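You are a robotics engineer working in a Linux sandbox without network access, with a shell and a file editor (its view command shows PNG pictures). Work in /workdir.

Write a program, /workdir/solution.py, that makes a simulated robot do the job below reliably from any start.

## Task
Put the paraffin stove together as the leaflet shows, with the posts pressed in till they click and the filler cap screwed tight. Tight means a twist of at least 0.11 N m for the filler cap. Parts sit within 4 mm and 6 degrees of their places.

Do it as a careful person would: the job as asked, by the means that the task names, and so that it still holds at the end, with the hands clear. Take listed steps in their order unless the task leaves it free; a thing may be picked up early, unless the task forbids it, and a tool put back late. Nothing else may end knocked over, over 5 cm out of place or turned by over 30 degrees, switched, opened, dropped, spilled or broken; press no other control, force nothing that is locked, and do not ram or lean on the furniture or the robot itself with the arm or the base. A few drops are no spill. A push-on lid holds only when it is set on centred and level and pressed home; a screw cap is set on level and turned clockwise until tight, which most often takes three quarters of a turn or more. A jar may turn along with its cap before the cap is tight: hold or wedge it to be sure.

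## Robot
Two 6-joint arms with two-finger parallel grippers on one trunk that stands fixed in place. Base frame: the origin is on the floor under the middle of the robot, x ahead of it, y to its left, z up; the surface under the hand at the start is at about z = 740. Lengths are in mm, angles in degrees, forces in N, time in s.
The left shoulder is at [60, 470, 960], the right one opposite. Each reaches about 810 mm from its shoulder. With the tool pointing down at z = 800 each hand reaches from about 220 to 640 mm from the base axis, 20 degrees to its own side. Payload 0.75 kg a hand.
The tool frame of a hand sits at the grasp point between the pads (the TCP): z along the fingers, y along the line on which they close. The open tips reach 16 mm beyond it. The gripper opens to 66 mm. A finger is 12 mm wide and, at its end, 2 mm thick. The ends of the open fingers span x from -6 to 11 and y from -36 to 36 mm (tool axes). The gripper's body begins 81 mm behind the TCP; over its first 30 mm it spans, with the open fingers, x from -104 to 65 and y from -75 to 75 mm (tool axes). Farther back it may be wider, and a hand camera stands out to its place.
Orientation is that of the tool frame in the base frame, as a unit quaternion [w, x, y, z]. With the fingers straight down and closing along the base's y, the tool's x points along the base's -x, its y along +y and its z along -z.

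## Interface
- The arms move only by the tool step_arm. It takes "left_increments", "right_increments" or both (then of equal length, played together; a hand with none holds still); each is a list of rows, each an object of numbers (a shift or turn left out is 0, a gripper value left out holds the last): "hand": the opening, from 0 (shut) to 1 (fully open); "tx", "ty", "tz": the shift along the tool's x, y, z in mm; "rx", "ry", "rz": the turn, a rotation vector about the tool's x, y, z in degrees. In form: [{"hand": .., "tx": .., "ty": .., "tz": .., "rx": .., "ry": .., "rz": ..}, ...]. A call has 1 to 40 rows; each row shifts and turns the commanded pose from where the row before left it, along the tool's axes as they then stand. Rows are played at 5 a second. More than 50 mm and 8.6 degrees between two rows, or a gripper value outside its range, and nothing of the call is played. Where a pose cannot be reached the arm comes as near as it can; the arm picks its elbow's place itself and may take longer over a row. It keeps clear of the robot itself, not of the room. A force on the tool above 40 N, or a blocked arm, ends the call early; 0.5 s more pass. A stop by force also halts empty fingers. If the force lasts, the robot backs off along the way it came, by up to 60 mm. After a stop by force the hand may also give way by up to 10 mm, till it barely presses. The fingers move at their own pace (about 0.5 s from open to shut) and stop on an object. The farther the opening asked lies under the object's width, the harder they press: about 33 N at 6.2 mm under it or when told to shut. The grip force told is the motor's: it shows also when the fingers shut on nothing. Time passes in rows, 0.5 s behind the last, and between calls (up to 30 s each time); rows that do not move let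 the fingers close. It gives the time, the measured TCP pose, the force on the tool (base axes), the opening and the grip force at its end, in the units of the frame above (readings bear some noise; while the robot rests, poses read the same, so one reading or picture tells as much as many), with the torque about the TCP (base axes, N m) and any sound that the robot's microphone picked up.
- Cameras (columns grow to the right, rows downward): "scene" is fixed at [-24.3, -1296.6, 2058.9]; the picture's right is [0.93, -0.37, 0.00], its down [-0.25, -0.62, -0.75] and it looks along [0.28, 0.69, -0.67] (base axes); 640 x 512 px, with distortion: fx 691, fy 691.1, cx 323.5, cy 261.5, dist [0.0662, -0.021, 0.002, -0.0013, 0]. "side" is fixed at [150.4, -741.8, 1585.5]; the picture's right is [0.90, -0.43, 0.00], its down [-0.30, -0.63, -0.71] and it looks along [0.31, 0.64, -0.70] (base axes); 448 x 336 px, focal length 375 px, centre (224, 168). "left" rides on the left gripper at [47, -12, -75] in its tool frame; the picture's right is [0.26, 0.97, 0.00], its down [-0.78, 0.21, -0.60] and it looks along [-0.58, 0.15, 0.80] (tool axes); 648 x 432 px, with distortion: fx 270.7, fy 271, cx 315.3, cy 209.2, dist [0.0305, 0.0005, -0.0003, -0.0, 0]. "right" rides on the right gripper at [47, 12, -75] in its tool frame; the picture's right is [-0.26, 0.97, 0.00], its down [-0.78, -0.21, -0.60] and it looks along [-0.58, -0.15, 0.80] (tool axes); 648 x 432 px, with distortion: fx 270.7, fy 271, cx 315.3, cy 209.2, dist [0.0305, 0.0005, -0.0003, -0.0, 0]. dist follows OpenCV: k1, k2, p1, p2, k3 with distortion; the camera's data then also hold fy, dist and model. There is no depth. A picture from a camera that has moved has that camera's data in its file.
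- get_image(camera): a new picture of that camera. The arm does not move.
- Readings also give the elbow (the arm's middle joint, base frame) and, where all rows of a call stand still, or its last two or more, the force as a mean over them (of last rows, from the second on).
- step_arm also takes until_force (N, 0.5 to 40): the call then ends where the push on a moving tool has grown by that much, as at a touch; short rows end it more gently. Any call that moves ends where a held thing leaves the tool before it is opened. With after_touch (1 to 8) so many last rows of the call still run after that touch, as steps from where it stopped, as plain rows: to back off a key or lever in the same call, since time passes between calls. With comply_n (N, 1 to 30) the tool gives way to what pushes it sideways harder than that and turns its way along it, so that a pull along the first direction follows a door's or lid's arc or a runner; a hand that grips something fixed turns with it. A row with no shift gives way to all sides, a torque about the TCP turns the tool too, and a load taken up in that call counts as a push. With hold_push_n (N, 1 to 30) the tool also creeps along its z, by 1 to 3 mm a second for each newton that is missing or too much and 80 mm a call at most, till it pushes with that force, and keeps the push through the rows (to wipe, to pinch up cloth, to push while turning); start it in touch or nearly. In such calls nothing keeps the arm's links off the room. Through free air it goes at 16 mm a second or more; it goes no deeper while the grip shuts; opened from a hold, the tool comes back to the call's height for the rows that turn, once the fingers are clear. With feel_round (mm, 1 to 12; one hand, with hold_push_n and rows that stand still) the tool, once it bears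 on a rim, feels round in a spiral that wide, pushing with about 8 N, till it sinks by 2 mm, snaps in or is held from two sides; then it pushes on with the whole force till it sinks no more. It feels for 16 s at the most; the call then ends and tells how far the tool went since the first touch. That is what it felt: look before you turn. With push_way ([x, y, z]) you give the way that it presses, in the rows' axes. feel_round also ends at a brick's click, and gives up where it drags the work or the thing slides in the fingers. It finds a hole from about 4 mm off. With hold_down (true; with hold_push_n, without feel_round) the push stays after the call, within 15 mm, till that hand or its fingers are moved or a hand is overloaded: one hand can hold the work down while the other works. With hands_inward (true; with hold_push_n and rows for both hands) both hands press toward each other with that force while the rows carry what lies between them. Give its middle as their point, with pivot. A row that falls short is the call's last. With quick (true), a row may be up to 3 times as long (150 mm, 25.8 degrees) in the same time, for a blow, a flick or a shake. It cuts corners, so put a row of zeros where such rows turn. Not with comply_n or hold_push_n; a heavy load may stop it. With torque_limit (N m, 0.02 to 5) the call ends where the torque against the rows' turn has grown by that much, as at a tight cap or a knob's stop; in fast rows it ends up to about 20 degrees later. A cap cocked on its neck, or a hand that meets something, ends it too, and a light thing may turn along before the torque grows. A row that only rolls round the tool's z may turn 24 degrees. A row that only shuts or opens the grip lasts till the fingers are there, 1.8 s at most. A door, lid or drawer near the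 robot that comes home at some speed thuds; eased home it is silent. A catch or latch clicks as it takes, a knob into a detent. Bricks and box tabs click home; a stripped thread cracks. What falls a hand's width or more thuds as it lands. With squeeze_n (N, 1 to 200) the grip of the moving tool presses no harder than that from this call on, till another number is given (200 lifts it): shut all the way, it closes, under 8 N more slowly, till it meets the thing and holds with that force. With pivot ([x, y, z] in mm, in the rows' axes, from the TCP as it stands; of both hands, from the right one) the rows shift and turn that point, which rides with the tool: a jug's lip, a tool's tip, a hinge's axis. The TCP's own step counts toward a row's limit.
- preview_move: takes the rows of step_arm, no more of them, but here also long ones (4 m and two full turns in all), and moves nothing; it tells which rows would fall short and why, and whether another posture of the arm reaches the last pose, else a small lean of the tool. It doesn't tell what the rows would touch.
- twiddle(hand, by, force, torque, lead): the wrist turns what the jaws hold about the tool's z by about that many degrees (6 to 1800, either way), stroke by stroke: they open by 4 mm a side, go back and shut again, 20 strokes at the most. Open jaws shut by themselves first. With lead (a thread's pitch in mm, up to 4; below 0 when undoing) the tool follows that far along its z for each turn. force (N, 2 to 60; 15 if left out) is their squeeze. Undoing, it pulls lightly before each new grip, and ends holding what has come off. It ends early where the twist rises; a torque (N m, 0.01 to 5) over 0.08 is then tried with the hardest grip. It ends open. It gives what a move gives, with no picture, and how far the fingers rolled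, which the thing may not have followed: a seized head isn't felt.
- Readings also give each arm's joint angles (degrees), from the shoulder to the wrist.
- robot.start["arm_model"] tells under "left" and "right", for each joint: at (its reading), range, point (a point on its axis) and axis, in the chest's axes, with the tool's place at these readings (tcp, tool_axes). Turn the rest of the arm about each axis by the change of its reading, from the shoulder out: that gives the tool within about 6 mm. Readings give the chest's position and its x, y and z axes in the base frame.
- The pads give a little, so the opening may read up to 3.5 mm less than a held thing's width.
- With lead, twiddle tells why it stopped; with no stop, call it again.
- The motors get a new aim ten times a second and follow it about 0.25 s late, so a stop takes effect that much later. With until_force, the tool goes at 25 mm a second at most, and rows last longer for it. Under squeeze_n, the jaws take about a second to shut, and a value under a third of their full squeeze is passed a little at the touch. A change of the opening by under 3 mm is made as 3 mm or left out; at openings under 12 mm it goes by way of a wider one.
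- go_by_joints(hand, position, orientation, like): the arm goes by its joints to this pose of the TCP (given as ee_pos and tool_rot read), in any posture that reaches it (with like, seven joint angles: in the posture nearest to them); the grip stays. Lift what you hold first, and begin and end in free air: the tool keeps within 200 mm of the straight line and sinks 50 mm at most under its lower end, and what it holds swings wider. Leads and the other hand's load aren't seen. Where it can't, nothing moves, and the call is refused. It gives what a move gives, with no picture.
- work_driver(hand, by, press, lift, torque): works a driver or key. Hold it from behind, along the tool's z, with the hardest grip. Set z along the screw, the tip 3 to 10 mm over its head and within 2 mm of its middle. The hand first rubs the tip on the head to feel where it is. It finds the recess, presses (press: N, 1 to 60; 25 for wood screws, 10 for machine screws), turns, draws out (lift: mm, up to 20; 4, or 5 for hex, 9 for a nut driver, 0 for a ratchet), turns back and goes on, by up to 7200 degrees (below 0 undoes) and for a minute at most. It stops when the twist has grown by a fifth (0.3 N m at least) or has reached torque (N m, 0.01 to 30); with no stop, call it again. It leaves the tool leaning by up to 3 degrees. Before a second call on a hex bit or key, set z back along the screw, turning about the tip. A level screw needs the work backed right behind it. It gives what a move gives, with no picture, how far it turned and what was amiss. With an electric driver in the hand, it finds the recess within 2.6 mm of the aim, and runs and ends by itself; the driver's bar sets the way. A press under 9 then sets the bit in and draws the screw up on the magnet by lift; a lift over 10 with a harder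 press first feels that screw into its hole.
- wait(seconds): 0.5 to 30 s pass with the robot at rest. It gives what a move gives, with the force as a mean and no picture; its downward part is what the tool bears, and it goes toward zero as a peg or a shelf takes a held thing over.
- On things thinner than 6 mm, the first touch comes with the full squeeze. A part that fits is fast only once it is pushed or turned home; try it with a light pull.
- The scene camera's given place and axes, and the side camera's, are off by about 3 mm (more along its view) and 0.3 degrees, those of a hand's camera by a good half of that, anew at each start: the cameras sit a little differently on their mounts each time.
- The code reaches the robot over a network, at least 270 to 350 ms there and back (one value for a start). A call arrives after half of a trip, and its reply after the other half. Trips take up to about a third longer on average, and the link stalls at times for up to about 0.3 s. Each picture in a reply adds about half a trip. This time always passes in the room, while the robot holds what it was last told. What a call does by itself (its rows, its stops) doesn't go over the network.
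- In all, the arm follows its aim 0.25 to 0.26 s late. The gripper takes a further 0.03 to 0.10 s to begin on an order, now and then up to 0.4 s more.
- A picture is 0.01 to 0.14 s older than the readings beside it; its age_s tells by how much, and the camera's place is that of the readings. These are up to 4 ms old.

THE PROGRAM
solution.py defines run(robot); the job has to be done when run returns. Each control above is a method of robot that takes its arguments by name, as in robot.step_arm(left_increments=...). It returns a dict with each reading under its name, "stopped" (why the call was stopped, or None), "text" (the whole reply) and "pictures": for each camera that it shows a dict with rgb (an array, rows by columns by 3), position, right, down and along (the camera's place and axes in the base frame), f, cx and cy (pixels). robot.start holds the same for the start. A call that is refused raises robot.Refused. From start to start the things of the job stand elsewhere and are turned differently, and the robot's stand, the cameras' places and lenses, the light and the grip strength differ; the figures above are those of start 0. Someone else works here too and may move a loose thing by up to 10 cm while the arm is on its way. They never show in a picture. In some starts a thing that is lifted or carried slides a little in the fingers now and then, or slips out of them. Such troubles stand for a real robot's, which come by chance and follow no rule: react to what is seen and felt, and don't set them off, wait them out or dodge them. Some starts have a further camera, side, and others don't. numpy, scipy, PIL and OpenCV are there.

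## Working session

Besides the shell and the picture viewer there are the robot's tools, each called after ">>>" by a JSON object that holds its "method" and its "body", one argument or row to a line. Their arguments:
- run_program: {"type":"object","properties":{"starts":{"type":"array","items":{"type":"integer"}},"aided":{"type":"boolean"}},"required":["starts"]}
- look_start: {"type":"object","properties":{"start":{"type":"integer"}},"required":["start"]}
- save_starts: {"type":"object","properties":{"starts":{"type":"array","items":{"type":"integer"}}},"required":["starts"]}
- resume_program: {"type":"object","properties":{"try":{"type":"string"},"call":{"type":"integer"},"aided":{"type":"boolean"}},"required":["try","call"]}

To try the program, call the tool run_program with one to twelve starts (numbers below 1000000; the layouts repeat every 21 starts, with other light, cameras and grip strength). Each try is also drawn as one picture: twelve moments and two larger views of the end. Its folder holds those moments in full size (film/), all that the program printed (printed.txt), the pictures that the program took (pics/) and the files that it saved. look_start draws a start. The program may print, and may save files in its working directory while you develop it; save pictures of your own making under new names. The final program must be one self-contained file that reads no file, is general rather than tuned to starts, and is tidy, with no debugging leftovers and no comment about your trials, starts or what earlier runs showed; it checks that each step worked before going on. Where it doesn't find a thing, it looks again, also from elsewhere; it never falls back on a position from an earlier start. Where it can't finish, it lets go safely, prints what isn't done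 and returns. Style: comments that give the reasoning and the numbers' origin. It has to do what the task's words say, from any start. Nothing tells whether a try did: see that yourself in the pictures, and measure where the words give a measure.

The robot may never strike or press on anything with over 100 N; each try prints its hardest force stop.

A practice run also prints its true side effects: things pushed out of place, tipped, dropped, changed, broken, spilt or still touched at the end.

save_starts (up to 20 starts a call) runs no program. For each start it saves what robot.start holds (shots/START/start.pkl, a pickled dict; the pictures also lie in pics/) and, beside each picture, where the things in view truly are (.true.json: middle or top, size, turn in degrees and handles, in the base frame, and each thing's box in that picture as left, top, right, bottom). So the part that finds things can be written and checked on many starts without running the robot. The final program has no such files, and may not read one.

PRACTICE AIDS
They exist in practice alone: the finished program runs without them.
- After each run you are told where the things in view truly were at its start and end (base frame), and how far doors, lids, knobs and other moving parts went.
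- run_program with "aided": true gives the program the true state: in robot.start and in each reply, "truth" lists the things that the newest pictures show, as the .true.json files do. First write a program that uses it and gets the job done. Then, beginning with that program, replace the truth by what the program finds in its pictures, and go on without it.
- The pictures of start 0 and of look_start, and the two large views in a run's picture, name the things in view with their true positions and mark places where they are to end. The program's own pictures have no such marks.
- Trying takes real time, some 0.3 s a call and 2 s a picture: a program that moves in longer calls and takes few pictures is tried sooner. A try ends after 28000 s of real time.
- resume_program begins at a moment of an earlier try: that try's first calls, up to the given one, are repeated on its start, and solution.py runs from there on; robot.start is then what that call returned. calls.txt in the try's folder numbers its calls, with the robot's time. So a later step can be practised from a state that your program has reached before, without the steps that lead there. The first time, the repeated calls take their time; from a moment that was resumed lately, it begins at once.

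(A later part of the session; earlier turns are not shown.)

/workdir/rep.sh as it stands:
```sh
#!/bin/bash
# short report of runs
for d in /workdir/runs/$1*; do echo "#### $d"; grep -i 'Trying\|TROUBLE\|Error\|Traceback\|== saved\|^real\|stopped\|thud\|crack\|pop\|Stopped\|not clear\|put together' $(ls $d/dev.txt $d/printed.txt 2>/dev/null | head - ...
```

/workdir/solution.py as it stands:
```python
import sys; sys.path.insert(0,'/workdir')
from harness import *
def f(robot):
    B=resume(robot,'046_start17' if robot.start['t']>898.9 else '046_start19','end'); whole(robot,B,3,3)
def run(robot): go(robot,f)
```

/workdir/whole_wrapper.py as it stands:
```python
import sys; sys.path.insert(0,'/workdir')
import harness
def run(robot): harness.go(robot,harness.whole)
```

```bash
cd /workdir && for r in runs/049* runs/050*; do echo "## $r"; grep -v 'evidence' $r/dev.txt | cut -c1-210 | head -48; done
```

```text
## runs/049_start19
  guess narrow sleeve [ 503.2  -135.05  738.75] 90.0 50.1 [ 465.63 -149.79  767.22] 90.0
  guess narrow sleeve [ 502.7  -134.33  738.76] 90.0 51.6 [ 465.69 -149.8   767.01] 90.0
  guess narrow sleeve [ 503.27 -134.87  738.76] 90.0 50.8 [ 465.67 -149.87  767.18] 90.0
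plan narrow sleeve right 9.9 38.0 [ 51.  51.  89. -67.  25.  86.] [ 57.  53.  60. -58.  36. -97.]
miss [-0.81  2.08  2.06] [ 0.12 -0.27 -0.1   0.84 -0.14 -0.92] [ 0.3  -0.31 -0.06 -0.08]
miss [-2.02 -1.19 -0.65] [ 0.05 -0.34  0.34  0.96 -0.27 -0.96] [ 0.25 -0.26 -0.09 -0.06]
grasp [-0.86  0.16 -3.08] opening 0.0 [0.23, 0.23]
Trying again, as the fingers missed the narrow sleeve.
plan narrow sleeve right 9.7 38.0 [ 51.  51.  90. -68.  25.  87.] [ 57.  52.  60. -58.  36. -97.]
Trying again, as the narrow sleeve is not where it should be.
  guess narrow sleeve [ 548.32 -106.48  738.94] 90.0 42.5 [ 508.29 -111.64  766.9 ] 90.0
  guess narrow sleeve [ 396.91 -288.81  738.66] 90.0 14.7 [ 364.57 -308.75  763.77] 99.0
  guess narrow sleeve [ 548.08 -106.47  738.94] 90.0 42.8 [ 508.28 -111.64  766.87] 90.0
plan narrow sleeve right -3.4 38.0 [  47.   57.   75.  -53.   37. -101.] [ 44.  51.  64.  62.  28. -75.]
miss [-0.21  0.24  0.14] [ 0.24  0.04  0.26 -1.41  0.11  1.2 ] [ 0.24 -0.17 -0.05  0.03]
grasp [ 0.32 -0.34 -0.38] opening 4.8 [0.22, 0.22]
hangs [ 0. -0. -0.  0.  0.  0.] [0.14, 0.15]
held narrow sleeve [  0.58   1.56   5.1    1.41 -11.14  -0.7 ] [0.29, 0.43, 0.43, 0.28] [492.05  34.26  -4.12]
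held narrow sleeve [  0.46   1.53   5.5    1.78 -11.16  -0.3 ] [0.3, 0.39, 0.4, 0.3] [492.07  34.27  -4.08]
  lower -0.3,1.4,12.9 0.3,-0.7,8.6 -1.5,0.2,5.9 0.8,-0.8,4.0 -0.6,1.2,2.5 2.0,-0.6,0.7 -1.4,-0.2,-3.7 0.2,-0.6,-5.0/3 0.5,0.0,-5.1/6 z 0.9 tilt 0.4 [-1.6 -1.5  6.2]
held narrow sleeve [  0.16   1.51   5.71   2.27 -11.42   0.07] [0.23, 0.38, 0.39, 0.2] [492.2   34.38  -4.14]
  highest side [ 0.97 -0.23  0.87] 0.2
check narrow sleeve [ 1.08 -0.27  0.67 -0.23  0.06 66.12] [0.28, 0.45, 0.46, 0.27]
plan wide sleeve right 3.8 38.0 [ 24.  52.  71. -45.  52. 103.] [53. 53. 51.  5. 36. -3.]
miss [-2.02 -0.59  1.06] [-0.08 -0.58  0.74  0.22 -0.37 -0.13] [ 0.2  -0.17 -0.07 -0.06]
grasp [-0.36 -0.84 -1.39] opening 1.5 [0.44, 0.45]
hangs [-1.33  0.88  0.03 -0.04 -0.19 -0.58] [0.43, 0.42]
held wide sleeve [-1.16  0.94  0.03 -0.07 -0.02 -0.57] [0.17, 0.42, 0.42, 0.18] [492.28  33.93  -4.14]
held wide sleeve [-1.25  1.01 -0.03 -0.11 -0.19 -0.56] [0.3, 0.44, 0.43, 0.28] [492.32  33.85  -4.13]
  lower -1.1,-2.0,10.4 -1.0,-1.4,6.2 0.3,0.3,5.5 0.5,0.8,4.8 0.2,0.3,0.4 0.5,0.3,-1.4 -0.9,-0.7,-6.6 -0.6,-0.2,-7.8 -0.5,0.7,-8.1/3 1.1,2.2,-8.2/5 z 0.8 tilt 0.8 [0.9 0.4 5.9]
held wide sleeve [-1.39  1.   -0.05  0.07  0.3  -0.7 ] [0.28, 0.42, 0.43, 0.28] [492.29  33.91  -4.19]
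  highest side [1.04 1.11 0.98] 0.2
check wide sleeve [  0.97   0.71   1.13   0.02   0.06 110.67] [0.23, 0.47, 0.46, 0.24]
plan heat jacket right 1.8 38.0 [ 42.  51.  75. -46.  31.  79.] [55. 53. 51.  3. 36.  0.]
miss [-0.69 -0.4   0.83] [-0.12 -0.33  0.41  0.3  -0.44 -1.1 ] [ 0.35 -0.29 -0.16 -0.19]
grasp [-0.07  0.11 -1.21] opening 1.5 [0.09, 0.24]
hangs [-1.03  0.15  0.18  0.61  1.33 -1.14] [0.2, 0.19]
making room for right
held heat jacket [-1.28 -0.13  1.96  0.85  0.26 -1.85] [0.31, 0.3, 0.35, 0.3] [491.99  33.79  -4.22]
held heat jacket [-1.83 -0.26  2.    0.81 -0.47 -1.83] [0.28, 0.29, 0.36, 0.26] [492.3   33.95  -4.2 ]
  lower -1.6,-1.7,8.6 0.0,-0.2,7.5 -0.1,-0.3,3.8 0.1,0.3,1.9 0.5,0.6,-0.6 0.6,-1.0,-4.7 -0.2,-0.0,-7.3 0.3,1.0,-7.6/8 z -0.6 tilt 0.5 [ 0.2 -2.3  8.3]
held heat jacket [-1.72 -0.25  1.4   1.1  -0.53 -1.76] [0.2, 0.32, 0.34, 0.2] [492.18  34.    -4.23]
  highest side [ 0.75  0.28 -0.27] 0.5
check heat jacket [ 0.61  0.43  0.54 -0.21 -0.14 60.22] [0.28, 0.57, 0.55, 0.23]
plan flame spreader right 3.9 40.0 [ 61.  62.  66. -22.  83. 152.] [51. 51. 52. -3. 35.  9.]
miss [ 1.44 -0.44  0.26] [ 0.07 -0.38  0.68 -0.66 -0.81  0.17] [ 0.21 -0.11 -0.17 -0.  ]
grasp [-0.48  1.11 -0.16] opening 12.8 [0.35, 0.35]
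held flame spreader [-1.33  0.19  0.52  0.25  1.3  -0.19] [0.23, 0.21, 0.31, 0.16] [491.89  33.97  -4.26]
## runs/050_start17
  guess narrow sleeve [ 338.44 -207.05  737.66] 90.0 91.1 [ 303.46 -223.8   766.49] 91.0
  guess narrow sleeve [ 339.6  -205.95  737.67] 90.0 90.8 [ 303.59 -223.64  766.39] 91.0
  guess narrow sleeve [ 339.34 -206.01  737.67] 90.0 91.6 [ 303.57 -223.63  766.37] 91.0
plan narrow sleeve right 10.0 37.0 [  48.   66.   55.  -11.   93. -153.] [ 64.  53.  65. -82.  36. -79.]
miss [ 1.58 -1.18  0.62] [-0.07 -0.32  0.4  -0.41 -0.46  0.18] [ 0.15 -0.12  0.06  0.03]
grasp [ 0.8   1.85 -1.26] opening 56.1 [0.21, 0.19]
held narrow sleeve [ 0.05  0.3  -0.13 -0.12  0.12  0.07] [0.35, 0.47, 0.48, 0.33] [457.92  38.92  -0.55]
held narrow sleeve [ 0.    0.28 -0.09 -0.07  0.15  0.08] [0.4, 0.46, 0.48, 0.4] [457.91  38.73  -0.55]
  lower 1.6,0.9,12.1 -0.0,1.5,8.1 -1.1,0.3,4.2 0.3,-0.1,1.6 0.5,-0.7,-0.4 0.6,-0.5,-3.4 0.8,-0.6,-4.9 1.1,-0.1,-5.0/4 1.8,0.3,-5.1/4 2.4,0.6,-5.1/8 z 0.9 tilt 0.8 [-1.2 -2.   8.9]
check narrow sleeve [ 0.11  0.5   0.28 -0.06 -0.05 43.95] [0.23, 0.43, 0.46, 0.22]
plan wide sleeve right 5.0 38.0 [  3.  56.  65.  41.  34. -70.] [49. 51. 56.  1. 34. -5.]
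miss [-1.24  1.51  0.38] [ 0.06 -0.05 -0.04 -0.02  0.51  0.2 ] [ 0.35 -0.38  0.07 -0.03]
grasp [-0.48  1.38  0.19] opening 1.8 [0.38, 0.39]
hangs [-2.14 -0.28  0.19  0.35 -0.27  0.69] [0.32, 0.31]
held wide sleeve [-2.3  -0.23  0.42  0.5  -0.43  0.7 ] [0.19, 0.49, 0.49, 0.19] [457.85  38.54  -0.5 ]
held wide sleeve [-2.29 -0.23  0.42  0.5  -0.45  0.7 ] [0.3, 0.46, 0.47, 0.29] [457.54  38.63  -0.52]
  lower -0.9,-0.7,9.1 -1.9,-0.9,7.6 -0.2,-0.5,5.9 0.1,-0.2,5.4 0.6,-0.1,2.1 -0.6,1.8,-0.0 0.7,-0.0,-4.4 -0.6,-2.4,-7.5 -0.3,-2.1,-8.0/3 0.8,0.9,-7.8/6 z 1.2 tilt 0.4 [ 0.5 -0.4  5.7]
held wide sleeve [-2.36 -0.27  0.15  0.45 -0.41  0.71] [0.32, 0.46, 0.48, 0.31] [457.63  38.68  -0.61]
  highest side [0.87 1.49 1.34] 0.5
check wide sleeve [ 0.37  1.22  0.77 -0.13 -0.23  9.71] [0.36, 0.44, 0.43, 0.33]
plan heat jacket right 2.9 38.0 [ 18.  54.  68.  44.  35. -77.] [ 49.  49.  59. -10.  33.  13.]
miss [-0.64 -0.73  1.89] [ 0.03 -0.36  0.14 -0.7   0.11  0.91] [ 0.5  -0.65 -0.   -0.13]
grasp [-1.32  0.34 -2.02] opening 1.5 [0.36, 0.36]
hangs [-2.79  0.47  1.8   1.17 -0.08  1.56] [0.24, 0.24]
held heat jacket [-3.03  0.68  1.57  1.   -0.2   1.12] [0.23, 0.34, 0.38, 0.2] [457.43  38.87  -0.6 ]
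held heat jacket [-2.94  0.74  1.55  0.46 -0.22  1.3 ] [0.25, 0.19, 0.22, 0.26] [457.55  38.79  -0.65]
  lower -0.6,0.3,11.5 1.5,-0.7,7.8 -1.1,1.1,5.2 -0.6,0.1,4.6 -0.1,-0.5,2.0 0.3,-0.2,0.6 0.7,0.2,-2.2 0.5,0.4,-4.4 1.1,-0.3,-6.6 2.3,1.2,-6.4/5 z 0.6 tilt 0.7 [-0.3  0.2  5.4]
held heat jacket [-3.34  0.61  1.03  0.64 -0.23  1.3 ] [0.18, 0.18, 0.28, 0.09] [457.84  38.68  -0.67]
  highest side [1.97 1.41 0.91] 0.9
check heat jacket [  1.79   0.16   0.41   0.15  -0.11 -21.19] [0.29, 0.56, 0.55, 0.23]
plan flame spreader right 5.1 40.0 [ 62.  61.  69. -19.  85. 156.] [54. 48. 57. -5. 33.  4.]
miss [0.17 1.59 2.55] [ 0.12 -0.63  0.35 -0.06 -0.46  0.25] [ 0.33 -0.33 -0.08  0.03]
miss [-0.14  1.2  -0.59] [ 0.17 -0.17 -0.04 -0.04 -0.26 -0.15] [ 0.3  -0.33 -0.1   0.03]
grasp [ 1.28  0.67 -0.14] opening 12.9 [0.28, 0.28]
held flame spreader [ 2.67  0.04  2.22  0.    0.81 -0.02] [0.26, 0.1, 0.26, 0.1] [458.06  38.72  -0.66]
  lower 0.2,1.6,11.7 -0.5,0.1,6.0 0.1,0.2,5.3 -0.5,-0.7,0.5 0.5,-0.6,-0.9 0.5,0.4,-3.6 0.7,1.3,-4.6/5 z 1.4 tilt 0.4 [0.2 0.4 5.7]
check flame spreader [  0.86   1.18   1.06   0.31   0.18 140.08] [0.33, 0.33, 0.42, 0.25]
== saved s3 at call 507 t=1141.2
real 244s cpu 30s calls 127
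```

```bash
cd /workdir && cp whole_wrapper.py solution.py && rm -rf src_051 && cp -r src src_051
```

```text
(no output)
```

>>> {"method": "run_program", "body": {
  "starts": [25,26,27,28,29,30,31,32,33,34,35,36],
  "aided": true
}}

```text
start 25: the program ran to its end; ended at 1292 s after 562 calls; force stops 0; side effects: none; picture: runs/051_start25/film.png
truly, at the start (base frame, mm): stove tank middle [494.0, 19.0, 790.0], turned -87.0 degrees; wick middle [577.0, 304.0, 803.0], turned -96.0 degrees; wick middle [573.0, 270.0, 803.0], turned -96.0 degrees; wick middle [570.0, 236.0, 803.0], turned -96.0 degrees; wick middle [566.0, 203.0, 803.0], turned -96.0 degrees; wick middle [612.0, 300.0, 803.0], turned -96.0 degrees; wick middle [609.0, 267.0, 803.0], turned -96.0 degrees; wick middle [605.0, 233.0, 803.0], turned -96.0 degrees; wick middle [602.0, 199.0, 803.0], turned -96.0 degrees; narrow sleeve middle [422.0, -185.0, 780.0], turned -109.0 degrees; wide sleeve middle [594.0, -372.0, 780.0], turned -113.0 degrees; heat jacket middle [572.0, -202.0, 780.0], turned -87.0 degrees; flame spreader middle [327.0, -163.0, 752.0], turned -99.0 degrees; drip plate middle [382.0, 334.0, 748.0], turned -98.0 degrees; pot support middle [357.0, -348.0, 756.0], turned -95.0 degrees; post middle [582.0, 438.0, 814.0], turned -89.0 degrees
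truly, at the end (base frame, mm): stove tank middle [497.0, 18.0, 790.0], turned -87.0 degrees; wick middle [531.0, 35.0, 803.0], turned -109.0 degrees; wick middle [510.0, 54.0, 803.0], turned -88.0 degrees; wick middle [463.0, 1.0, 803.0], turned -93.0 degrees; wick middle [484.0, -18.0, 803.0], turned -77.0 degrees; wick middle [533.0, 6.0, 803.0], turned -118.0 degrees; narrow sleeve middle [498.0, 18.0, 872.0], turned 4.0 degrees; wide sleeve middle [498.0, 19.0, 872.0], turned -36.0 degrees; heat jacket middle [497.0, 19.0, 872.0], turned -46.0 degrees; flame spreader middle [498.0, 18.0, 916.0], turned 24.0 degrees; drip plate middle [382.0, 334.0, 748.0], turned -98.0 degrees; pot support middle [357.0, -348.0, 756.0], turned -95.0 degrees; post middle [595.0, 24.0, 864.0], turned -48.0 degrees; post middle [443.0, 100.0, 864.0], turned -67.0 degrees; post middle [560.0, 506.0, 765.0], turned 165.0 degrees; filler cap middle [402.0, 13.0, 805.0], turned -105.0 degrees
Trying again, as the post is not where it should be.
Trying again, as there is no way to handle the post.
Trying again, as there is no way to handle the post.
Trying again, as there is no way to handle the post.
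TROUBLE there is no way to handle the post

start 26: the program ran to its end; ended at 1271 s after 604 calls; force stops 0; side effects: none; picture: runs/051_start26/film.png
truly, at the start (base frame, mm): stove tank middle [488.0, 28.0, 790.0], turned -87.0 degrees; wick middle [559.0, 293.0, 803.0], turned -71.0 degrees; wick middle [570.0, 261.0, 803.0], turned -71.0 degrees; wick middle [581.0, 229.0, 803.0], turned -71.0 degrees; wick middle [592.0, 197.0, 803.0], turned -71.0 degrees; wick middle [593.0, 305.0, 803.0], turned -71.0 degrees; wick middle [604.0, 273.0, 803.0], turned -71.0 degrees; wick middle [615.0, 240.0, 803.0], turned -71.0 degrees; wick middle [626.0, 208.0, 803.0], turned -71.0 degrees; narrow sleeve middle [408.0, -161.0, 780.0], turned -79.0 degrees; wide sleeve middle [545.0, -387.0, 780.0], turned -111.0 degrees; heat jacket middle [543.0, -211.0, 780.0], turned -95.0 degrees; flame spreader middle [312.0, -154.0, 752.0], turned -101.0 degrees; drip plate middle [391.0, 352.0, 748.0], turned -90.0 degrees; pot support middle [356.0, -328.0, 756.0], turned -85.0 degrees; post middle [608.0, 473.0, 814.0], turned -113.0 degrees
truly, at the end (base frame, mm): stove tank middle [488.0, 22.0, 790.0], turned -85.0 degrees; wick middle [522.0, 40.0, 803.0], turned -88.0 degrees; wick middle [500.0, 59.0, 803.0], turned -87.0 degrees; wick middle [452.0, 34.0, 803.0], turned -100.0 degrees; wick middle [477.0, -14.0, 803.0], turned -98.0 degrees; wick middle [470.0, 56.0, 803.0], turned -38.0 degrees; wick middle [454.0, 5.0, 803.0], turned -84.0 degrees; wick middle [506.0, -12.0, 803.0], turned -66.0 degrees; wick middle [524.0, 11.0, 803.0], turned -88.0 degrees; narrow sleeve middle [488.0, 22.0, 872.0], turned -155.0 degrees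; wide sleeve middle [489.0, 24.0, 872.0], turned -172.0 degrees; heat jacket middle [489.0, 23.0, 872.0], turned -105.0 degrees; flame spreader middle [489.0, 23.0, 916.0], turned 135.0 degrees; drip plate middle [487.0, 21.0, 926.0], turned -85.0 degrees; pot support middle [488.0, 22.0, 937.0], turned -174.0 degrees; post middle [447.0, -67.0, 864.0], turned -75.0 degrees
Trying again, as the pot support is not seated.

start 27: the program ran to its end; ended at 1255 s after 584 calls; force stops 2, the hardest at 40 N; side effects: none; picture: runs/051_start27/film.png
truly, at the start (base frame, mm): stove tank middle [467.0, 40.0, 790.0], turned -92.0 degrees; wick middle [619.0, 303.0, 803.0], turned -89.0 degrees; wick middle [619.0, 269.0, 803.0], turned -89.0 degrees; wick middle [620.0, 235.0, 803.0], turned -89.0 degrees; wick middle [620.0, 201.0, 803.0], turned -89.0 degrees; wick middle [655.0, 304.0, 803.0], turned -89.0 degrees; wick middle [655.0, 270.0, 803.0], turned -89.0 degrees; wick middle [656.0, 236.0, 803.0], turned -89.0 degrees; wick middle [656.0, 202.0, 803.0], turned -89.0 degrees; narrow sleeve middle [411.0, -146.0, 780.0], turned -90.0 degrees; wide sleeve middle [537.0, -377.0, 780.0], turned -106.0 degrees; heat jacket middle [556.0, -206.0, 780.0], turned -91.0 degrees; flame spreader middle [311.0, -142.0, 752.0], turned -108.0 degrees; drip plate middle [390.0, 346.0, 748.0], turned -82.0 degrees; pot support middle [355.0, -321.0, 756.0], turned -85.0 degrees; post middle [581.0, 451.0, 814.0], turned -76.0 degrees
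truly, at the end (base frame, mm): stove tank middle [469.0, 40.0, 790.0], turned -93.0 degrees; wick middle [505.0, 53.0, 803.0], turned -78.0 degrees; wick middle [486.0, 74.0, 803.0], turned -74.0 degrees; wick middle [456.0, 76.0, 803.0], turned -52.0 degrees; wick middle [433.0, 27.0, 803.0], turned -111.0 degrees; wick middle [435.0, 56.0, 803.0], turned -93.0 degrees; wick middle [453.0, 6.0, 803.0], turned -74.0 degrees; wick middle [482.0, 5.0, 803.0], turned -105.0 degrees; wick middle [503.0, 24.0, 803.0], turned -104.0 degrees; narrow sleeve middle [470.0, 41.0, 872.0], turned -163.0 degrees; wide sleeve middle [469.0, 42.0, 872.0], turned -141.0 degrees; heat jacket middle [469.0, 41.0, 872.0], turned -99.0 degrees; flame spreader middle [470.0, 41.0, 916.0], turned 130.0 degrees; drip plate middle [468.0, 39.0, 926.0], turned -93.0 degrees; pot support middle [470.0, 41.0, 937.0], turned 178.0 degrees; post middle [567.0, 35.0, 864.0], turned -47.0 degrees
Trying again, as stopped in row 1 (left hand): the force on the tool passed its limit at 4
Trying again, as stopped in row 1 (left hand): the force on the tool passed its limit at 4

start 28: the program ran to its end; ended at 1348 s after 607 calls; force stops 0; side effects: none; picture: runs/051_start28/film.png
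truly, at the start (base frame, mm): stove tank middle [513.0, 39.0, 790.0], turned -86.0 degrees; wick middle [585.0, 315.0, 803.0], turned -85.0 degrees; wick middle [588.0, 281.0, 803.0], turned -85.0 degrees; wick middle [591.0, 247.0, 803.0], turned -85.0 degrees; wick middle [594.0, 213.0, 803.0], turned -85.0 degrees; wick middle [620.0, 318.0, 803.0], turned -85.0 degrees; wick middle [624.0, 284.0, 803.0], turned -85.0 degrees; wick middle [627.0, 251.0, 803.0], turned -85.0 degrees; wick middle [630.0, 217.0, 803.0], turned -85.0 degrees; narrow sleeve middle [402.0, -189.0, 780.0], turned -70.0 degrees; wide sleeve middle [584.0, -339.0, 780.0], turned -97.0 degrees; heat jacket middle [568.0, -192.0, 780.0], turned -90.0 degrees; flame spreader middle [293.0, -142.0, 752.0], turned -116.0 degrees; drip plate middle [392.0, 369.0, 748.0], turned -98.0 degrees; pot support middle [362.0, -362.0, 756.0], turned -85.0 degrees; post middle [629.0, 455.0, 814.0], turned -105.0 degrees
truly, at the end (base frame, mm): stove tank middle [518.0, 38.0, 790.0], turned -83.0 degrees; narrow sleeve middle [519.0, 38.0, 872.0], turned -162.0 degrees; wide sleeve middle [519.0, 37.0, 872.0], turned -135.0 degrees; heat jacket middle [518.0, 38.0, 872.0], turned -36.0 degrees; flame spreader middle [519.0, 39.0, 916.0], turned 101.0 degrees; drip plate middle [518.0, 39.0, 926.0], turned 157.0 degrees; pot support middle [517.0, 39.0, 937.0], turned -172.0 degrees; post middle [480.0, -52.0, 864.0], turned -155.0 degrees; post middle [459.0, 117.0, 864.0], turned 164.0 degrees; post middle [615.0, 50.0, 864.0], turned 160.0 degrees; filler cap middle [424.0, 27.0, 805.0], turned 12.0 degrees; wick block middle [607.0, 266.0, 760.0], turned -85.0 degrees; post block middle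 [620.0, 424.0, 760.0], turned -105.0 degrees
Trying again, as the pot support slipped out.
Trying again, as the pot support is not where it should be.

start 29: the program ran to its end; ended at 1304 s after 594 calls; force stops 0; side effects: none; picture: runs/051_start29/film.png
truly, at the start (base frame, mm): stove tank middle [524.0, 39.0, 790.0], turned -86.0 degrees; wick middle [570.0, 320.0, 803.0], turned -100.0 degrees; wick middle [564.0, 287.0, 803.0], turned -100.0 degrees; wick middle [558.0, 253.0, 803.0], turned -100.0 degrees; wick middle [552.0, 220.0, 803.0], turned -100.0 degrees; wick middle [605.0, 314.0, 803.0], turned -100.0 degrees; wick middle [599.0, 280.0, 803.0], turned -100.0 degrees; wick middle [593.0, 247.0, 803.0], turned -100.0 degrees; wick middle [587.0, 213.0, 803.0], turned -100.0 degrees; narrow sleeve middle [411.0, -145.0, 780.0], turned -103.0 degrees; wide sleeve middle [550.0, -378.0, 780.0], turned -108.0 degrees; heat jacket middle [570.0, -197.0, 780.0], turned -117.0 degrees; flame spreader middle [296.0, -68.0, 752.0], turned -90.0 degrees; drip plate middle [388.0, 351.0, 748.0], turned -88.0 degrees; pot support middle [370.0, -325.0, 756.0], turned -90.0 degrees; post middle [561.0, 454.0, 814.0], turned -77.0 degrees
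truly, at the end (base frame, mm): stove tank middle [527.0, 39.0, 790.0], turned -86.0 degrees; wick middle [539.0, 75.0, 803.0], turned -75.0 degrees; wick middle [510.0, 74.0, 803.0], turned -48.0 degrees; wick middle [491.0, 52.0, 803.0], turned -120.0 degrees; wick middle [493.0, 22.0, 803.0], turned -96.0 degrees; wick middle [515.0, 4.0, 803.0], turned -75.0 degrees; wick middle [543.0, 5.0, 803.0], turned -68.0 degrees; wick middle [563.0, 27.0, 803.0], turned -125.0 degrees; narrow sleeve middle [527.0, 40.0, 872.0], turned -9.0 degrees; wide sleeve middle [528.0, 39.0, 872.0], turned -4.0 degrees; heat jacket middle [527.0, 40.0, 872.0], turned -70.0 degrees; flame spreader middle [527.0, 41.0, 916.0], turned 149.0 degrees; drip plate middle [528.0, 40.0, 926.0], turned 154.0 degrees; pot support middle [527.0, 37.0, 937.0], turned 2.0 degrees; post middle [624.0, 46.0, 864.0], turned -46.0 degrees; post middle [472.0, 121.0, 864.0], turned -55.0 degrees
Trying again, as the filler cap did not go in.
Trying again, as stopped in row 9 (left hand): the held thing left the tool; the commanded

start 30: the program ran to its end; ended at 1197 s after 562 calls; force stops 0; side effects: none; picture: runs/051_start30/film.png
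truly, at the start (base frame, mm): stove tank middle [475.0, 24.0, 790.0], turned -88.0 degrees; wick middle [570.0, 318.0, 803.0], turned -90.0 degrees; wick middle [570.0, 284.0, 803.0], turned -90.0 degrees; wick middle [570.0, 250.0, 803.0], turned -90.0 degrees; wick middle [570.0, 216.0, 803.0], turned -90.0 degrees; wick middle [606.0, 318.0, 803.0], turned -90.0 degrees; wick middle [606.0, 284.0, 803.0], turned -90.0 degrees; wick middle [606.0, 250.0, 803.0], turned -90.0 degrees; wick middle [606.0, 216.0, 803.0], turned -90.0 degrees; narrow sleeve middle [392.0, -159.0, 780.0], turned -62.0 degrees; wide sleeve middle [562.0, -364.0, 780.0], turned -93.0 degrees; heat jacket middle [551.0, -193.0, 780.0], turned -92.0 degrees; flame spreader middle [286.0, -127.0, 752.0], turned -85.0 degrees; drip plate middle [412.0, 324.0, 748.0], turned -90.0 degrees; pot support middle [356.0, -335.0, 756.0], turned -98.0 degrees; post middle [617.0, 457.0, 814.0], turned -83.0 degrees
truly, at the end (base frame, mm): stove tank middle [477.0, 24.0, 790.0], turned -87.0 degrees; wick middle [512.0, 40.0, 803.0], turned -89.0 degrees; wick middle [490.0, 60.0, 803.0], turned -88.0 degrees; wick middle [461.0, 58.0, 803.0], turned -45.0 degrees; wick middle [443.0, 8.0, 803.0], turned -104.0 degrees; wick middle [441.0, 36.0, 803.0], turned -75.0 degrees; wick middle [464.0, -12.0, 803.0], turned -67.0 degrees; wick middle [494.0, -11.0, 803.0], turned -71.0 degrees; wick middle [513.0, 11.0, 803.0], turned -119.0 degrees; narrow sleeve middle [477.0, 24.0, 872.0], turned -99.0 degrees; wide sleeve middle [478.0, 25.0, 872.0], turned -139.0 degrees; heat jacket middle [478.0, 24.0, 872.0], turned -113.0 degrees; flame spreader middle [478.0, 24.0, 916.0], turned 137.0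 degrees; drip plate middle [479.0, 24.0, 926.0], turned -87.0 degrees; pot support middle [474.0, 23.0, 937.0], turned 180.0 degrees; post middle [575.0, 29.0, 864.0], turned -50.0 degrees

start 31: the program ran to its end; ended at 1315 s after 602 calls; force stops 0; side effects: none; picture: runs/051_start31/film.png
truly, at the start (base frame, mm): stove tank middle [501.0, 43.0, 790.0], turned -91.0 degrees; wick middle [561.0, 317.0, 803.0], turned -95.0 degrees; wick middle [558.0, 283.0, 803.0], turned -95.0 degrees; wick middle [555.0, 249.0, 803.0], turned -95.0 degrees; wick middle [552.0, 215.0, 803.0], turned -95.0 degrees; wick middle [597.0, 314.0, 803.0], turned -95.0 degrees; wick middle [594.0, 280.0, 803.0], turned -95.0 degrees; wick middle [591.0, 246.0, 803.0], turned -95.0 degrees; wick middle [588.0, 212.0, 803.0], turned -95.0 degrees; narrow sleeve middle [442.0, -159.0, 780.0], turned -95.0 degrees; wide sleeve middle [560.0, -389.0, 780.0], turned -103.0 degrees; heat jacket middle [610.0, -203.0, 780.0], turned -103.0 degrees; flame spreader middle [292.0, -146.0, 752.0], turned -96.0 degrees; drip plate middle [370.0, 307.0, 748.0], turned -91.0 degrees; pot support middle [354.0, -324.0, 756.0], turned -88.0 degrees; post middle [687.0, 441.0, 814.0], turned -102.0 degrees
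truly, at the end (base frame, mm): stove tank middle [504.0, 43.0, 790.0], turned -91.0 degrees; wick middle [540.0, 56.0, 803.0], turned -82.0 degrees; wick middle [519.0, 77.0, 803.0], turned -78.0 degrees; wick middle [490.0, 78.0, 803.0], turned -44.0 degrees; wick middle [469.0, 58.0, 803.0], turned -113.0 degrees; wick middle [469.0, 29.0, 803.0], turned -73.0 degrees; wick middle [488.0, 8.0, 803.0], turned -78.0 degrees; wick middle [518.0, 7.0, 803.0], turned -76.0 degrees; wick middle [539.0, 27.0, 803.0], turned -111.0 degrees; narrow sleeve middle [505.0, 43.0, 872.0], turned -180.0 degrees; wide sleeve middle [505.0, 43.0, 872.0], turned -23.0 degrees; heat jacket middle [504.0, 43.0, 872.0], turned -65.0 degrees; flame spreader middle [506.0, 43.0, 916.0], turned 113.0 degrees; drip plate middle [504.0, 44.0, 926.0], turned 149.0 degrees; pot support middle [503.0, 43.0, 937.0], turned 179.0 degrees; post middle [453.0, -41.0, 864.0], turned -123.0 degrees
Trying again, as stopped in row 6 (right hand): the held thing left the tool; the commande
Trying again, as the wide sleeve is not where it should be.

start 32: the program ran to its end; ended at 267 s after 99 calls; force stops 0; side effects: none; picture: runs/051_start32/film.png
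truly, at the start (base frame, mm): stove tank middle [518.0, 34.0, 790.0], turned -94.0 degrees; wick middle [604.0, 319.0, 803.0], turned -91.0 degrees; wick middle [604.0, 285.0, 803.0], turned -91.0 degrees; wick middle [603.0, 251.0, 803.0], turned -91.0 degrees; wick middle [603.0, 217.0, 803.0], turned -91.0 degrees; wick middle [640.0, 318.0, 803.0], turned -91.0 degrees; wick middle [640.0, 284.0, 803.0], turned -91.0 degrees; wick middle [639.0, 250.0, 803.0], turned -91.0 degrees; wick middle [639.0, 216.0, 803.0], turned -91.0 degrees; narrow sleeve middle [298.0, -59.0, 780.0], turned -94.0 degrees; wide sleeve middle [521.0, -388.0, 780.0], turned -85.0 degrees; heat jacket middle [541.0, -213.0, 780.0], turned -97.0 degrees; flame spreader middle [302.0, -179.0, 752.0], turned -99.0 degrees; drip plate middle [380.0, 336.0, 748.0], turned -88.0 degrees; pot support middle [349.0, -333.0, 756.0], turned -91.0 degrees; post middle [554.0, 473.0, 814.0], turned -59.0 degrees
truly, at the end (base frame, mm): stove tank middle [518.0, 34.0, 790.0], turned -94.0 degrees; wick middle [604.0, 319.0, 803.0], turned -91.0 degrees; wick middle [604.0, 285.0, 803.0], turned -91.0 degrees; wick middle [603.0, 251.0, 803.0], turned -91.0 degrees; wick middle [603.0, 217.0, 803.0], turned -91.0 degrees; wick middle [640.0, 318.0, 803.0], turned -91.0 degrees; wick middle [640.0, 284.0, 803.0], turned -91.0 degrees; wick middle [639.0, 250.0, 803.0], turned -91.0 degrees; wick middle [639.0, 216.0, 803.0], turned -91.0 degrees; narrow sleeve middle [298.0, -59.0, 780.0], turned -94.0 degrees; wide sleeve middle [521.0, -388.0, 780.0], turned -85.0 degrees; heat jacket middle [541.0, -213.0, 780.0], turned -97.0 degrees; flame spreader middle [302.0, -179.0, 752.0], turned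 -99.0 degrees; drip plate middle [380.0, 336.0, 748.0], turned -88.0 degrees; pot support middle [349.0, -333.0, 756.0], turned -91.0 degrees; post middle [554.0, 473.0, 814.0], turned -59.0 degrees
Trying again, as the views of the tank do not agree.
Trying again, as the views of the tank do not agree.
TROUBLE the views of the tank do not agree

start 33: the program ran to its end; ended at 1131 s after 560 calls; force stops 0; side effects: none; picture: runs/051_start33/film.png
truly, at the start (base frame, mm): stove tank middle [489.0, 37.0, 790.0], turned -95.0 degrees; wick middle [550.0, 309.0, 803.0], turned -94.0 degrees; wick middle [547.0, 275.0, 803.0], turned -94.0 degrees; wick middle [545.0, 241.0, 803.0], turned -94.0 degrees; wick middle [543.0, 207.0, 803.0], turned -94.0 degrees; wick middle [585.0, 307.0, 803.0], turned -94.0 degrees; wick middle [583.0, 273.0, 803.0], turned -94.0 degrees; wick middle [581.0, 239.0, 803.0], turned -94.0 degrees; wick middle [579.0, 205.0, 803.0], turned -94.0 degrees; narrow sleeve middle [389.0, -193.0, 780.0], turned -87.0 degrees; wide sleeve middle [553.0, -365.0, 780.0], turned -100.0 degrees; heat jacket middle [546.0, -186.0, 780.0], turned -80.0 degrees; flame spreader middle [290.0, -162.0, 752.0], turned -77.0 degrees; drip plate middle [384.0, 342.0, 748.0], turned -90.0 degrees; pot support middle [359.0, -334.0, 756.0], turned -91.0 degrees; post middle [680.0, 378.0, 814.0], turned -107.0 degrees
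truly, at the end (base frame, mm): stove tank middle [491.0, 38.0, 790.0], turned -96.0 degrees; wick middle [527.0, 49.0, 803.0], turned -87.0 degrees; wick middle [509.0, 71.0, 803.0], turned -85.0 degrees; wick middle [479.0, 74.0, 803.0], turned -48.0 degrees; wick middle [454.0, 27.0, 803.0], turned -114.0 degrees; wick middle [457.0, 56.0, 803.0], turned -66.0 degrees; wick middle [473.0, 4.0, 803.0], turned -65.0 degrees; wick middle [502.0, 1.0, 803.0], turned -65.0 degrees; wick middle [524.0, 20.0, 803.0], turned -117.0 degrees; narrow sleeve middle [491.0, 38.0, 872.0], turned 56.0 degrees; wide sleeve middle [492.0, 39.0, 872.0], turned 34.0 degrees; heat jacket middle [492.0, 38.0, 872.0], turned -100.0 degrees; flame spreader middle [492.0, 39.0, 916.0], turned 137.0 degrees; drip plate middle [493.0, 37.0, 926.0], turned 144.0 degrees; pot support middle [491.0, 38.0, 937.0], turned 176.0 degrees; post middle [434.0, -42.0, 864.0], turned -127.0 degrees

start 34: the program ran to its end; ended at 1204 s after 554 calls; force stops 0; side effects: none; picture: runs/051_start34/film.png
truly, at the start (base frame, mm): stove tank middle [510.0, 33.0, 790.0], turned -84.0 degrees; wick middle [557.0, 306.0, 803.0], turned -90.0 degrees; wick middle [557.0, 272.0, 803.0], turned -90.0 degrees; wick middle [557.0, 238.0, 803.0], turned -90.0 degrees; wick middle [557.0, 204.0, 803.0], turned -90.0 degrees; wick middle [593.0, 306.0, 803.0], turned -90.0 degrees; wick middle [593.0, 272.0, 803.0], turned -90.0 degrees; wick middle [593.0, 238.0, 803.0], turned -90.0 degrees; wick middle [593.0, 204.0, 803.0], turned -90.0 degrees; narrow sleeve middle [404.0, -154.0, 780.0], turned -100.0 degrees; wide sleeve middle [563.0, -387.0, 780.0], turned -124.0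 degrees; heat jacket middle [563.0, -206.0, 780.0], turned -98.0 degrees; flame spreader middle [318.0, -101.0, 752.0], turned -102.0 degrees; drip plate middle [371.0, 362.0, 748.0], turned -88.0 degrees; pot support middle [367.0, -311.0, 756.0], turned -88.0 degrees; post middle [615.0, 462.0, 814.0], turned -74.0 degrees
truly, at the end (base frame, mm): stove tank middle [511.0, 35.0, 790.0], turned -85.0 degrees; wick middle [545.0, 53.0, 803.0], turned -85.0 degrees; wick middle [523.0, 71.0, 803.0], turned -76.0 degrees; wick middle [494.0, 68.0, 803.0], turned -40.0 degrees; wick middle [478.0, 17.0, 803.0], turned -108.0 degrees; wick middle [475.0, 46.0, 803.0], turned -64.0 degrees; wick middle [500.0, -1.0, 803.0], turned -70.0 degrees; wick middle [529.0, 1.0, 803.0], turned -67.0 degrees; narrow sleeve middle [512.0, 36.0, 872.0], turned 6.0 degrees; wide sleeve middle [511.0, 37.0, 872.0], turned -11.0 degrees; heat jacket middle [511.0, 36.0, 872.0], turned -117.0 degrees; flame spreader middle [512.0, 36.0, 916.0], turned 143.0 degrees; drip plate middle [510.0, 34.0, 926.0], turned 155.0 degrees; pot support middle [512.0, 34.0, 937.0], turned 5.0 degrees; post middle [609.0, 43.0, 864.0], turned -46.0 degrees; post middle [455.0, 115.0, 864.0], turned -63.0 degrees

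start 35: the program ran to its end; ended at 1127 s after 487 calls; force stops 0; side effects: none; picture: runs/051_start35/film.png
truly, at the start (base frame, mm): stove tank middle [519.0, 12.0, 790.0], turned -90.0 degrees; wick middle [559.0, 289.0, 803.0], turned -91.0 degrees; wick middle [559.0, 255.0, 803.0], turned -91.0 degrees; wick middle [559.0, 221.0, 803.0], turned -91.0 degrees; wick middle [558.0, 187.0, 803.0], turned -91.0 degrees; wick middle [595.0, 289.0, 803.0], turned -91.0 degrees; wick middle [595.0, 255.0, 803.0], turned -91.0 degrees; wick middle [595.0, 221.0, 803.0], turned -91.0 degrees; wick middle [594.0, 187.0, 803.0], turned -91.0 degrees; narrow sleeve middle [304.0, -45.0, 780.0], turned -100.0 degrees; wide sleeve middle [598.0, -364.0, 780.0], turned -78.0 degrees; heat jacket middle [557.0, -207.0, 780.0], turned -101.0 degrees; flame spreader middle [332.0, -137.0, 752.0], turned -86.0 degrees; drip plate middle [399.0, 349.0, 748.0], turned -88.0 degrees; pot support middle [357.0, -321.0, 756.0], turned -81.0 degrees; post middle [625.0, 455.0, 814.0], turned -107.0 degrees
truly, at the end (base frame, mm): stove tank middle [521.0, 13.0, 790.0], turned -91.0 degrees; wick middle [556.0, 28.0, 803.0], turned -81.0 degrees; wick middle [536.0, 48.0, 803.0], turned -80.0 degrees; wick middle [507.0, 48.0, 803.0], turned -48.0 degrees; wick middle [486.0, -1.0, 803.0], turned -100.0 degrees; wick middle [485.0, 28.0, 803.0], turned -71.0 degrees; wick middle [506.0, -22.0, 803.0], turned -78.0 degrees; wick middle [535.0, -22.0, 803.0], turned -57.0 degrees; wick middle [556.0, -2.0, 803.0], turned -136.0 degrees; narrow sleeve middle [521.0, 14.0, 872.0], turned -21.0 degrees; wide sleeve middle [522.0, 14.0, 872.0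], turned -7.0 degrees; heat jacket middle [521.0, 15.0, 872.0], turned -53.0 degrees; flame spreader middle [522.0, 14.0, 916.0], turned 34.0 degrees; drip plate middle [399.0, 349.0, 748.0], turned -88.0 degrees; pot support middle [357.0, -321.0, 756.0], turned -81.0 degrees; post middle [625.0, 455.0, 814.0], turned -107.0 degrees
Trying again, as there is no way to handle the post.
Trying again, as there is no way to handle the post.
Trying again, as there is no way to handle the post.
Trying again, as there is no way to handle the post.
TROUBLE there is no way to handle the post

start 36: the program ran to its end; ended at 1226 s after 594 calls; force stops 0; side effects: none; picture: runs/051_start36/film.png
truly, at the start (base frame, mm): stove tank middle [506.0, 23.0, 790.0], turned -97.0 degrees; wick middle [566.0, 319.0, 803.0], turned -89.0 degrees; wick middle [566.0, 285.0, 803.0], turned -89.0 degrees; wick middle [567.0, 251.0, 803.0], turned -89.0 degrees; wick middle [567.0, 217.0, 803.0], turned -89.0 degrees; wick middle [602.0, 320.0, 803.0], turned -89.0 degrees; wick middle [602.0, 286.0, 803.0], turned -89.0 degrees; wick middle [603.0, 252.0, 803.0], turned -89.0 degrees; wick middle [603.0, 218.0, 803.0], turned -89.0 degrees; narrow sleeve middle [408.0, -163.0, 780.0], turned -91.0 degrees; wide sleeve middle [582.0, -360.0, 780.0], turned -63.0 degrees; heat jacket middle [543.0, -212.0, 780.0], turned -89.0 degrees; flame spreader middle [303.0, -141.0, 752.0], turned -93.0 degrees; drip plate middle [392.0, 334.0, 748.0], turned -91.0 degrees; pot support middle [344.0, -329.0, 756.0], turned -88.0 degrees; post middle [636.0, 439.0, 814.0], turned -81.0 degrees
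truly, at the end (base frame, mm): stove tank middle [508.0, 23.0, 790.0], turned -97.0 degrees; wick middle [544.0, 33.0, 803.0], turned -83.0 degrees; wick middle [527.0, 56.0, 803.0], turned -78.0 degrees; wick middle [498.0, 60.0, 803.0], turned -53.0 degrees; wick middle [472.0, 13.0, 803.0], turned -115.0 degrees; wick middle [475.0, 41.0, 803.0], turned -81.0 degrees; wick middle [490.0, -10.0, 803.0], turned -86.0 degrees; wick middle [519.0, -14.0, 803.0], turned -77.0 degrees; wick middle [541.0, 4.0, 803.0], turned -112.0 degrees; narrow sleeve middle [508.0, 24.0, 872.0], turned 12.0 degrees; wide sleeve middle [509.0, 23.0, 872.0], turned -64.0 degrees; heat jacket middle [508.0, 24.0, 872.0], turned -32.0 degrees; flame spreader middle [508.0, 25.0, 916.0], turned 31.0 degrees; drip plate middle [508.0, 23.0, 926.0], turned 143.0 degrees; pot support middle [509.0, 23.0, 937.0], turned 173.0 degrees; post middle [606.0, 12.0, 864.0], turned -47.0 degrees
Trying again, as the pot support is not seated.
```

```bash
cd /workdir && ./rep.sh 051 140 | cut -c1-260; grep -v evidence runs/051_start32/dev.txt | cut -c1-200 | head -20
```

```text
#### /workdir/runs/051_start25
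s0@50 s1@107 s2@310 s3@421 Trying again, as the post slipped out.
  [494] !! step_arm None ['heard: thud']
Trying again, as there is no way to handle the post.
Trying again, as the fingers missed the post.
Trying again, as the post is not where it should be.
Trying again, as there is no way to handle the post.
Trying again, as there is no way to handle the post.
Trying again, as there is no way to handle the post.
TROUBLE there is no way to handle the post
end@562 real 1443s cpu 203s calls 563
#### /workdir/runs/051_start26
s0@50 s1@111 s2@316 s3@429 s4@508 s5@544 Trying again, as the pot support is not seated.
s6@601 real 1486s cpu 126s calls 605
#### /workdir/runs/051_start27
s0@50 s1@109 s2@303 s3@412 s4@484   [492] !! step_arm stopped in row 1 (left hand): the force on the tool passed its limit at 40 N (the readings are from after the stop); the
Trying again, as stopped in row 1 (left hand): the force on the tool passed its limit at 40 N (the readings are from after the stop); the co
  [511] !! step_arm stopped in row 1 (left hand): the force on the tool passed its limit at 40 N (the readings are from after the stop); the
Trying again, as stopped in row 1 (left hand): the force on the tool passed its limit at 40 N (the readings are from after the stop); the co
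s5@553 s6@581 real 1422s cpu 124s calls 585
#### /workdir/runs/051_start28
s0@50 s1@108 s2@310 s3@425 s4@500 s5@535 Trying again, as the pot support slipped out.
Trying again, as the pot support is not where it should be.
s6@604 real 1500s cpu 147s calls 608
#### /workdir/runs/051_start29
s0@52 Trying again, as the filler cap did not go in.
s1@119 s2@314 s3@422 s4@500   [514] !! step_arm stopped in row 9 (left hand): the held thing left the tool; the commanded pose is now the measured one ['stopped in row 
Trying again, as stopped in row 9 (left hand): the held thing left the tool; the commanded pose is now the measured one.
s5@567 s6@592 real 1491s cpu 145s calls 595
#### /workdir/runs/051_start30
s0@50 s1@106 s2@309 s3@417 s4@495 s5@528 s6@559 real 1367s cpu 120s calls 563
#### /workdir/runs/051_start31
s0@50 s1@111 s2@312   [318] !! step_arm stopped in row 6 (right hand): the held thing left the tool; the commanded pose is now the measured one ['stopped in row
Trying again, as stopped in row 6 (right hand): the held thing left the tool; the commanded pose is now the measured one.
Trying again, as the wide sleeve is not where it should be.
s3@467 s4@535 s5@570 s6@599 real 1445s cpu 143s calls 603
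#### /workdir/runs/051_start32
Trying again, as the views of the tank do not agree.
Trying again, as the views of the tank do not agree.
TROUBLE the views of the tank do not agree
end@99 real 245s cpu 27s calls 100
#### /workdir/runs/051_start33
s0@50 s1@108 s2@305 s3@417 s4@491 s5@525 s6@557 real 1326s cpu 114s calls 561
#### /workdir/runs/051_start34
s0@50 s1@106 s2@303 s3@415 s4@489 s5@524 s6@551 real 1352s cpu 121s calls 555
#### /workdir/runs/051_start35
s0@50 s1@112 s2@318 s3@429 Trying again, as there is no way to handle the post.
Trying again, as there is no way to handle the post.
Trying again, as there is no way to handle the post.
Trying again, as there is no way to handle the post.
Trying again, as there is no way to handle the post.
Trying again, as there is no way to handle the post.
Trying again, as there is no way to handle the post.
TROUBLE there is no way to handle the post
end@487 real 1281s cpu 202s calls 488
#### /workdir/runs/051_start36
s0@50 s1@108 s2@303 s3@412 s4@499 s5@533 Trying again, as the pot support is not seated.
s6@591 real 1481s cpu 124s calls 595
calibration 7 7 0 1
Trying again, as the views of the tank do not agree.
calibration 7 7 0 1
Trying again, as the views of the tank do not agree.
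calibration 9 7 2 1
TROUBLE the views of the tank do not agree
== saved end at call 99 t=266.4
real 245s cpu 27s calls 100
```

```bash
cd /workdir && echo 35; grep -v evidence runs/051_start35/dev.txt | grep -A8 'saved s3' | cut -c1-200; grep 'guess post rack' runs/051_start35/dev.txt | tail -3; echo 25; grep -v evidence runs/051_start25/dev.txt | grep -A70 'saved s3' | grep -v '^   press\|^miss' | cut -c1-200 | tail -32
```

```text
35
== saved s3 at call 429 t=906.4
plan post left -11.8 50.0 [ -24.   58.   59.   55.   73. -108.] [-39.  66.  33.  -2.  32.   5.]
plan post right -inf 26.0 [  52.   86.    0.   27.  103. -107.] [ 45.  79.   0. -16.  83.  45.]
Trying again, as there is no way to handle the post.
  guess post [610.28 390.1  743.22] 0.0 55.8 [610.3  390.83 743.  ] 0.0
  guess post [610.27 389.98 737.29] 0.0 43.4 [610.47 390.89 737.6 ] 0.0
  guess post [570.58 413.02 737.37] 0.0 4.2 [579.41 417.3  736.59] 10.0
  guess post [586.33 399.58 737.29] 0.0 14.4 [587.06 399.7  735.64] 1.0
  guess post [591.71 416.94 737.29] 90.0 31.0 [571.4  353.32 742.81] 91.0
  guess post rack [620.26 420.15 738.16] 0.0 154.5 [619.56 420.1  738.18] 0.0
  guess post rack [619.78 419.68 738.19] 0.0 154.7 [619.47 420.02 738.21] 0.0
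  guess post rack [619.52 420.4  738.14] 0.0 154.0 [619.39 420.2  738.16] 0.0
25
grasp [-1.17  0.29 -1.21] opening 0.0 [0.32, 0.33]
Trying again, as the fingers missed the post.
plan post left 8.1 31.0 [ 31.  45. 100. -62.  17. -88.] [-64.  54.  62.  77.  32. -91.]
Trying again, as the post is not where it should be.
  guess post [608.05 670.29 741.19] 0.0 3.7 [603.17 672.96 740.14] 4.0
  guess post [672.5  668.9  741.27] 90.0 45.2 [607.08 670.91 745.7 ] 89.0
  guess post [847.75 670.92 741.15] 90.0 25.0 [781.37 670.86 746.1 ] 90.0
  guess post [503.95 807.25 741.73] 90.0 29.7 [434.32 814.89 733.1 ] 89.0
plan post left -inf 53.0 [ 13.  96.   0.  18. 135.  22.] [-61.  61.  36.  25.  54. -41.]
plan post right -inf 53.0 [ 53.  94.  -0.  50. 116.  67.] [44. 33. 85.  1. 26.  7.]
Trying again, as there is no way to handle the post.
  guess post [607.08 670.92 741.26] 0.0 4.7 [602.59 672.31 740.42] 4.0
  guess post [654.9  671.84 741.2 ] 90.0 45.0 [588.76 671.53 744.49] 89.0
  guess post [845.68 670.64 741.27] 90.0 21.7 [779.37 670.68 745.76] 90.0
  guess post [729.63 803.61 741.8 ] 90.0 24.9 [677.49 814.92 730.39] 82.0
plan post left -inf 53.0 [ 13.  96.   0.  18. 135.  22.] [-61.  61.  36.  25.  54. -40.]
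plan post right -inf 53.0 [ 54.  94.  -0.  50. 115.  67.] [44. 33. 85.  1. 26.  7.]
Trying again, as there is no way to handle the post.
  guess post [588.76 671.54 741.19] 0.0 5.5 [587.16 672.09 741.19] 5.0
  guess post [666.83 672.23 741.16] 90.0 39.0 [732.72 670.68 745.94] 90.0
  guess post [671.53 789.46 741.72] 90.0 31.4 [593.19 786.41 773.65] 91.0
  guess post [721.24 805.75 741.69] 90.0 39.8 [667.2  815.48 731.52] 86.0
plan post left -inf 50.0 [ 19.  95.   0.  30. 127.  28.] [-61.  61.  36.  25.  54. -40.]
plan post right -inf 50.0 [ 54.  93.  -0.  50. 108.  62.] [44. 33. 85.  1. 26.  7.]
Trying again, as there is no way to handle the post.
  guess post [619.56 807.87 741.69] 0.0 5.6 [620.98 807.93 743.1 ] 9.0
  guess post [838.24 809.19 741.7 ] 90.0 34.9 [771.92 809.31 745.45] 89.0
  guess post [792.18 807.41 741.45] 90.0 47.0 [726.3  808.33 743.74] 88.0
plan post left -inf 52.0 [ 19.  95.   0.  24. 134.  30.] [-61.  61.  37.  25.  54. -41.]
plan post right -inf 52.0 [ 53.  93.  -0.  49. 116.  66.] [44. 33. 85.  1. 26.  7.]
TROUBLE there is no way to handle the post
== saved end at call 562 t=1291.5
```

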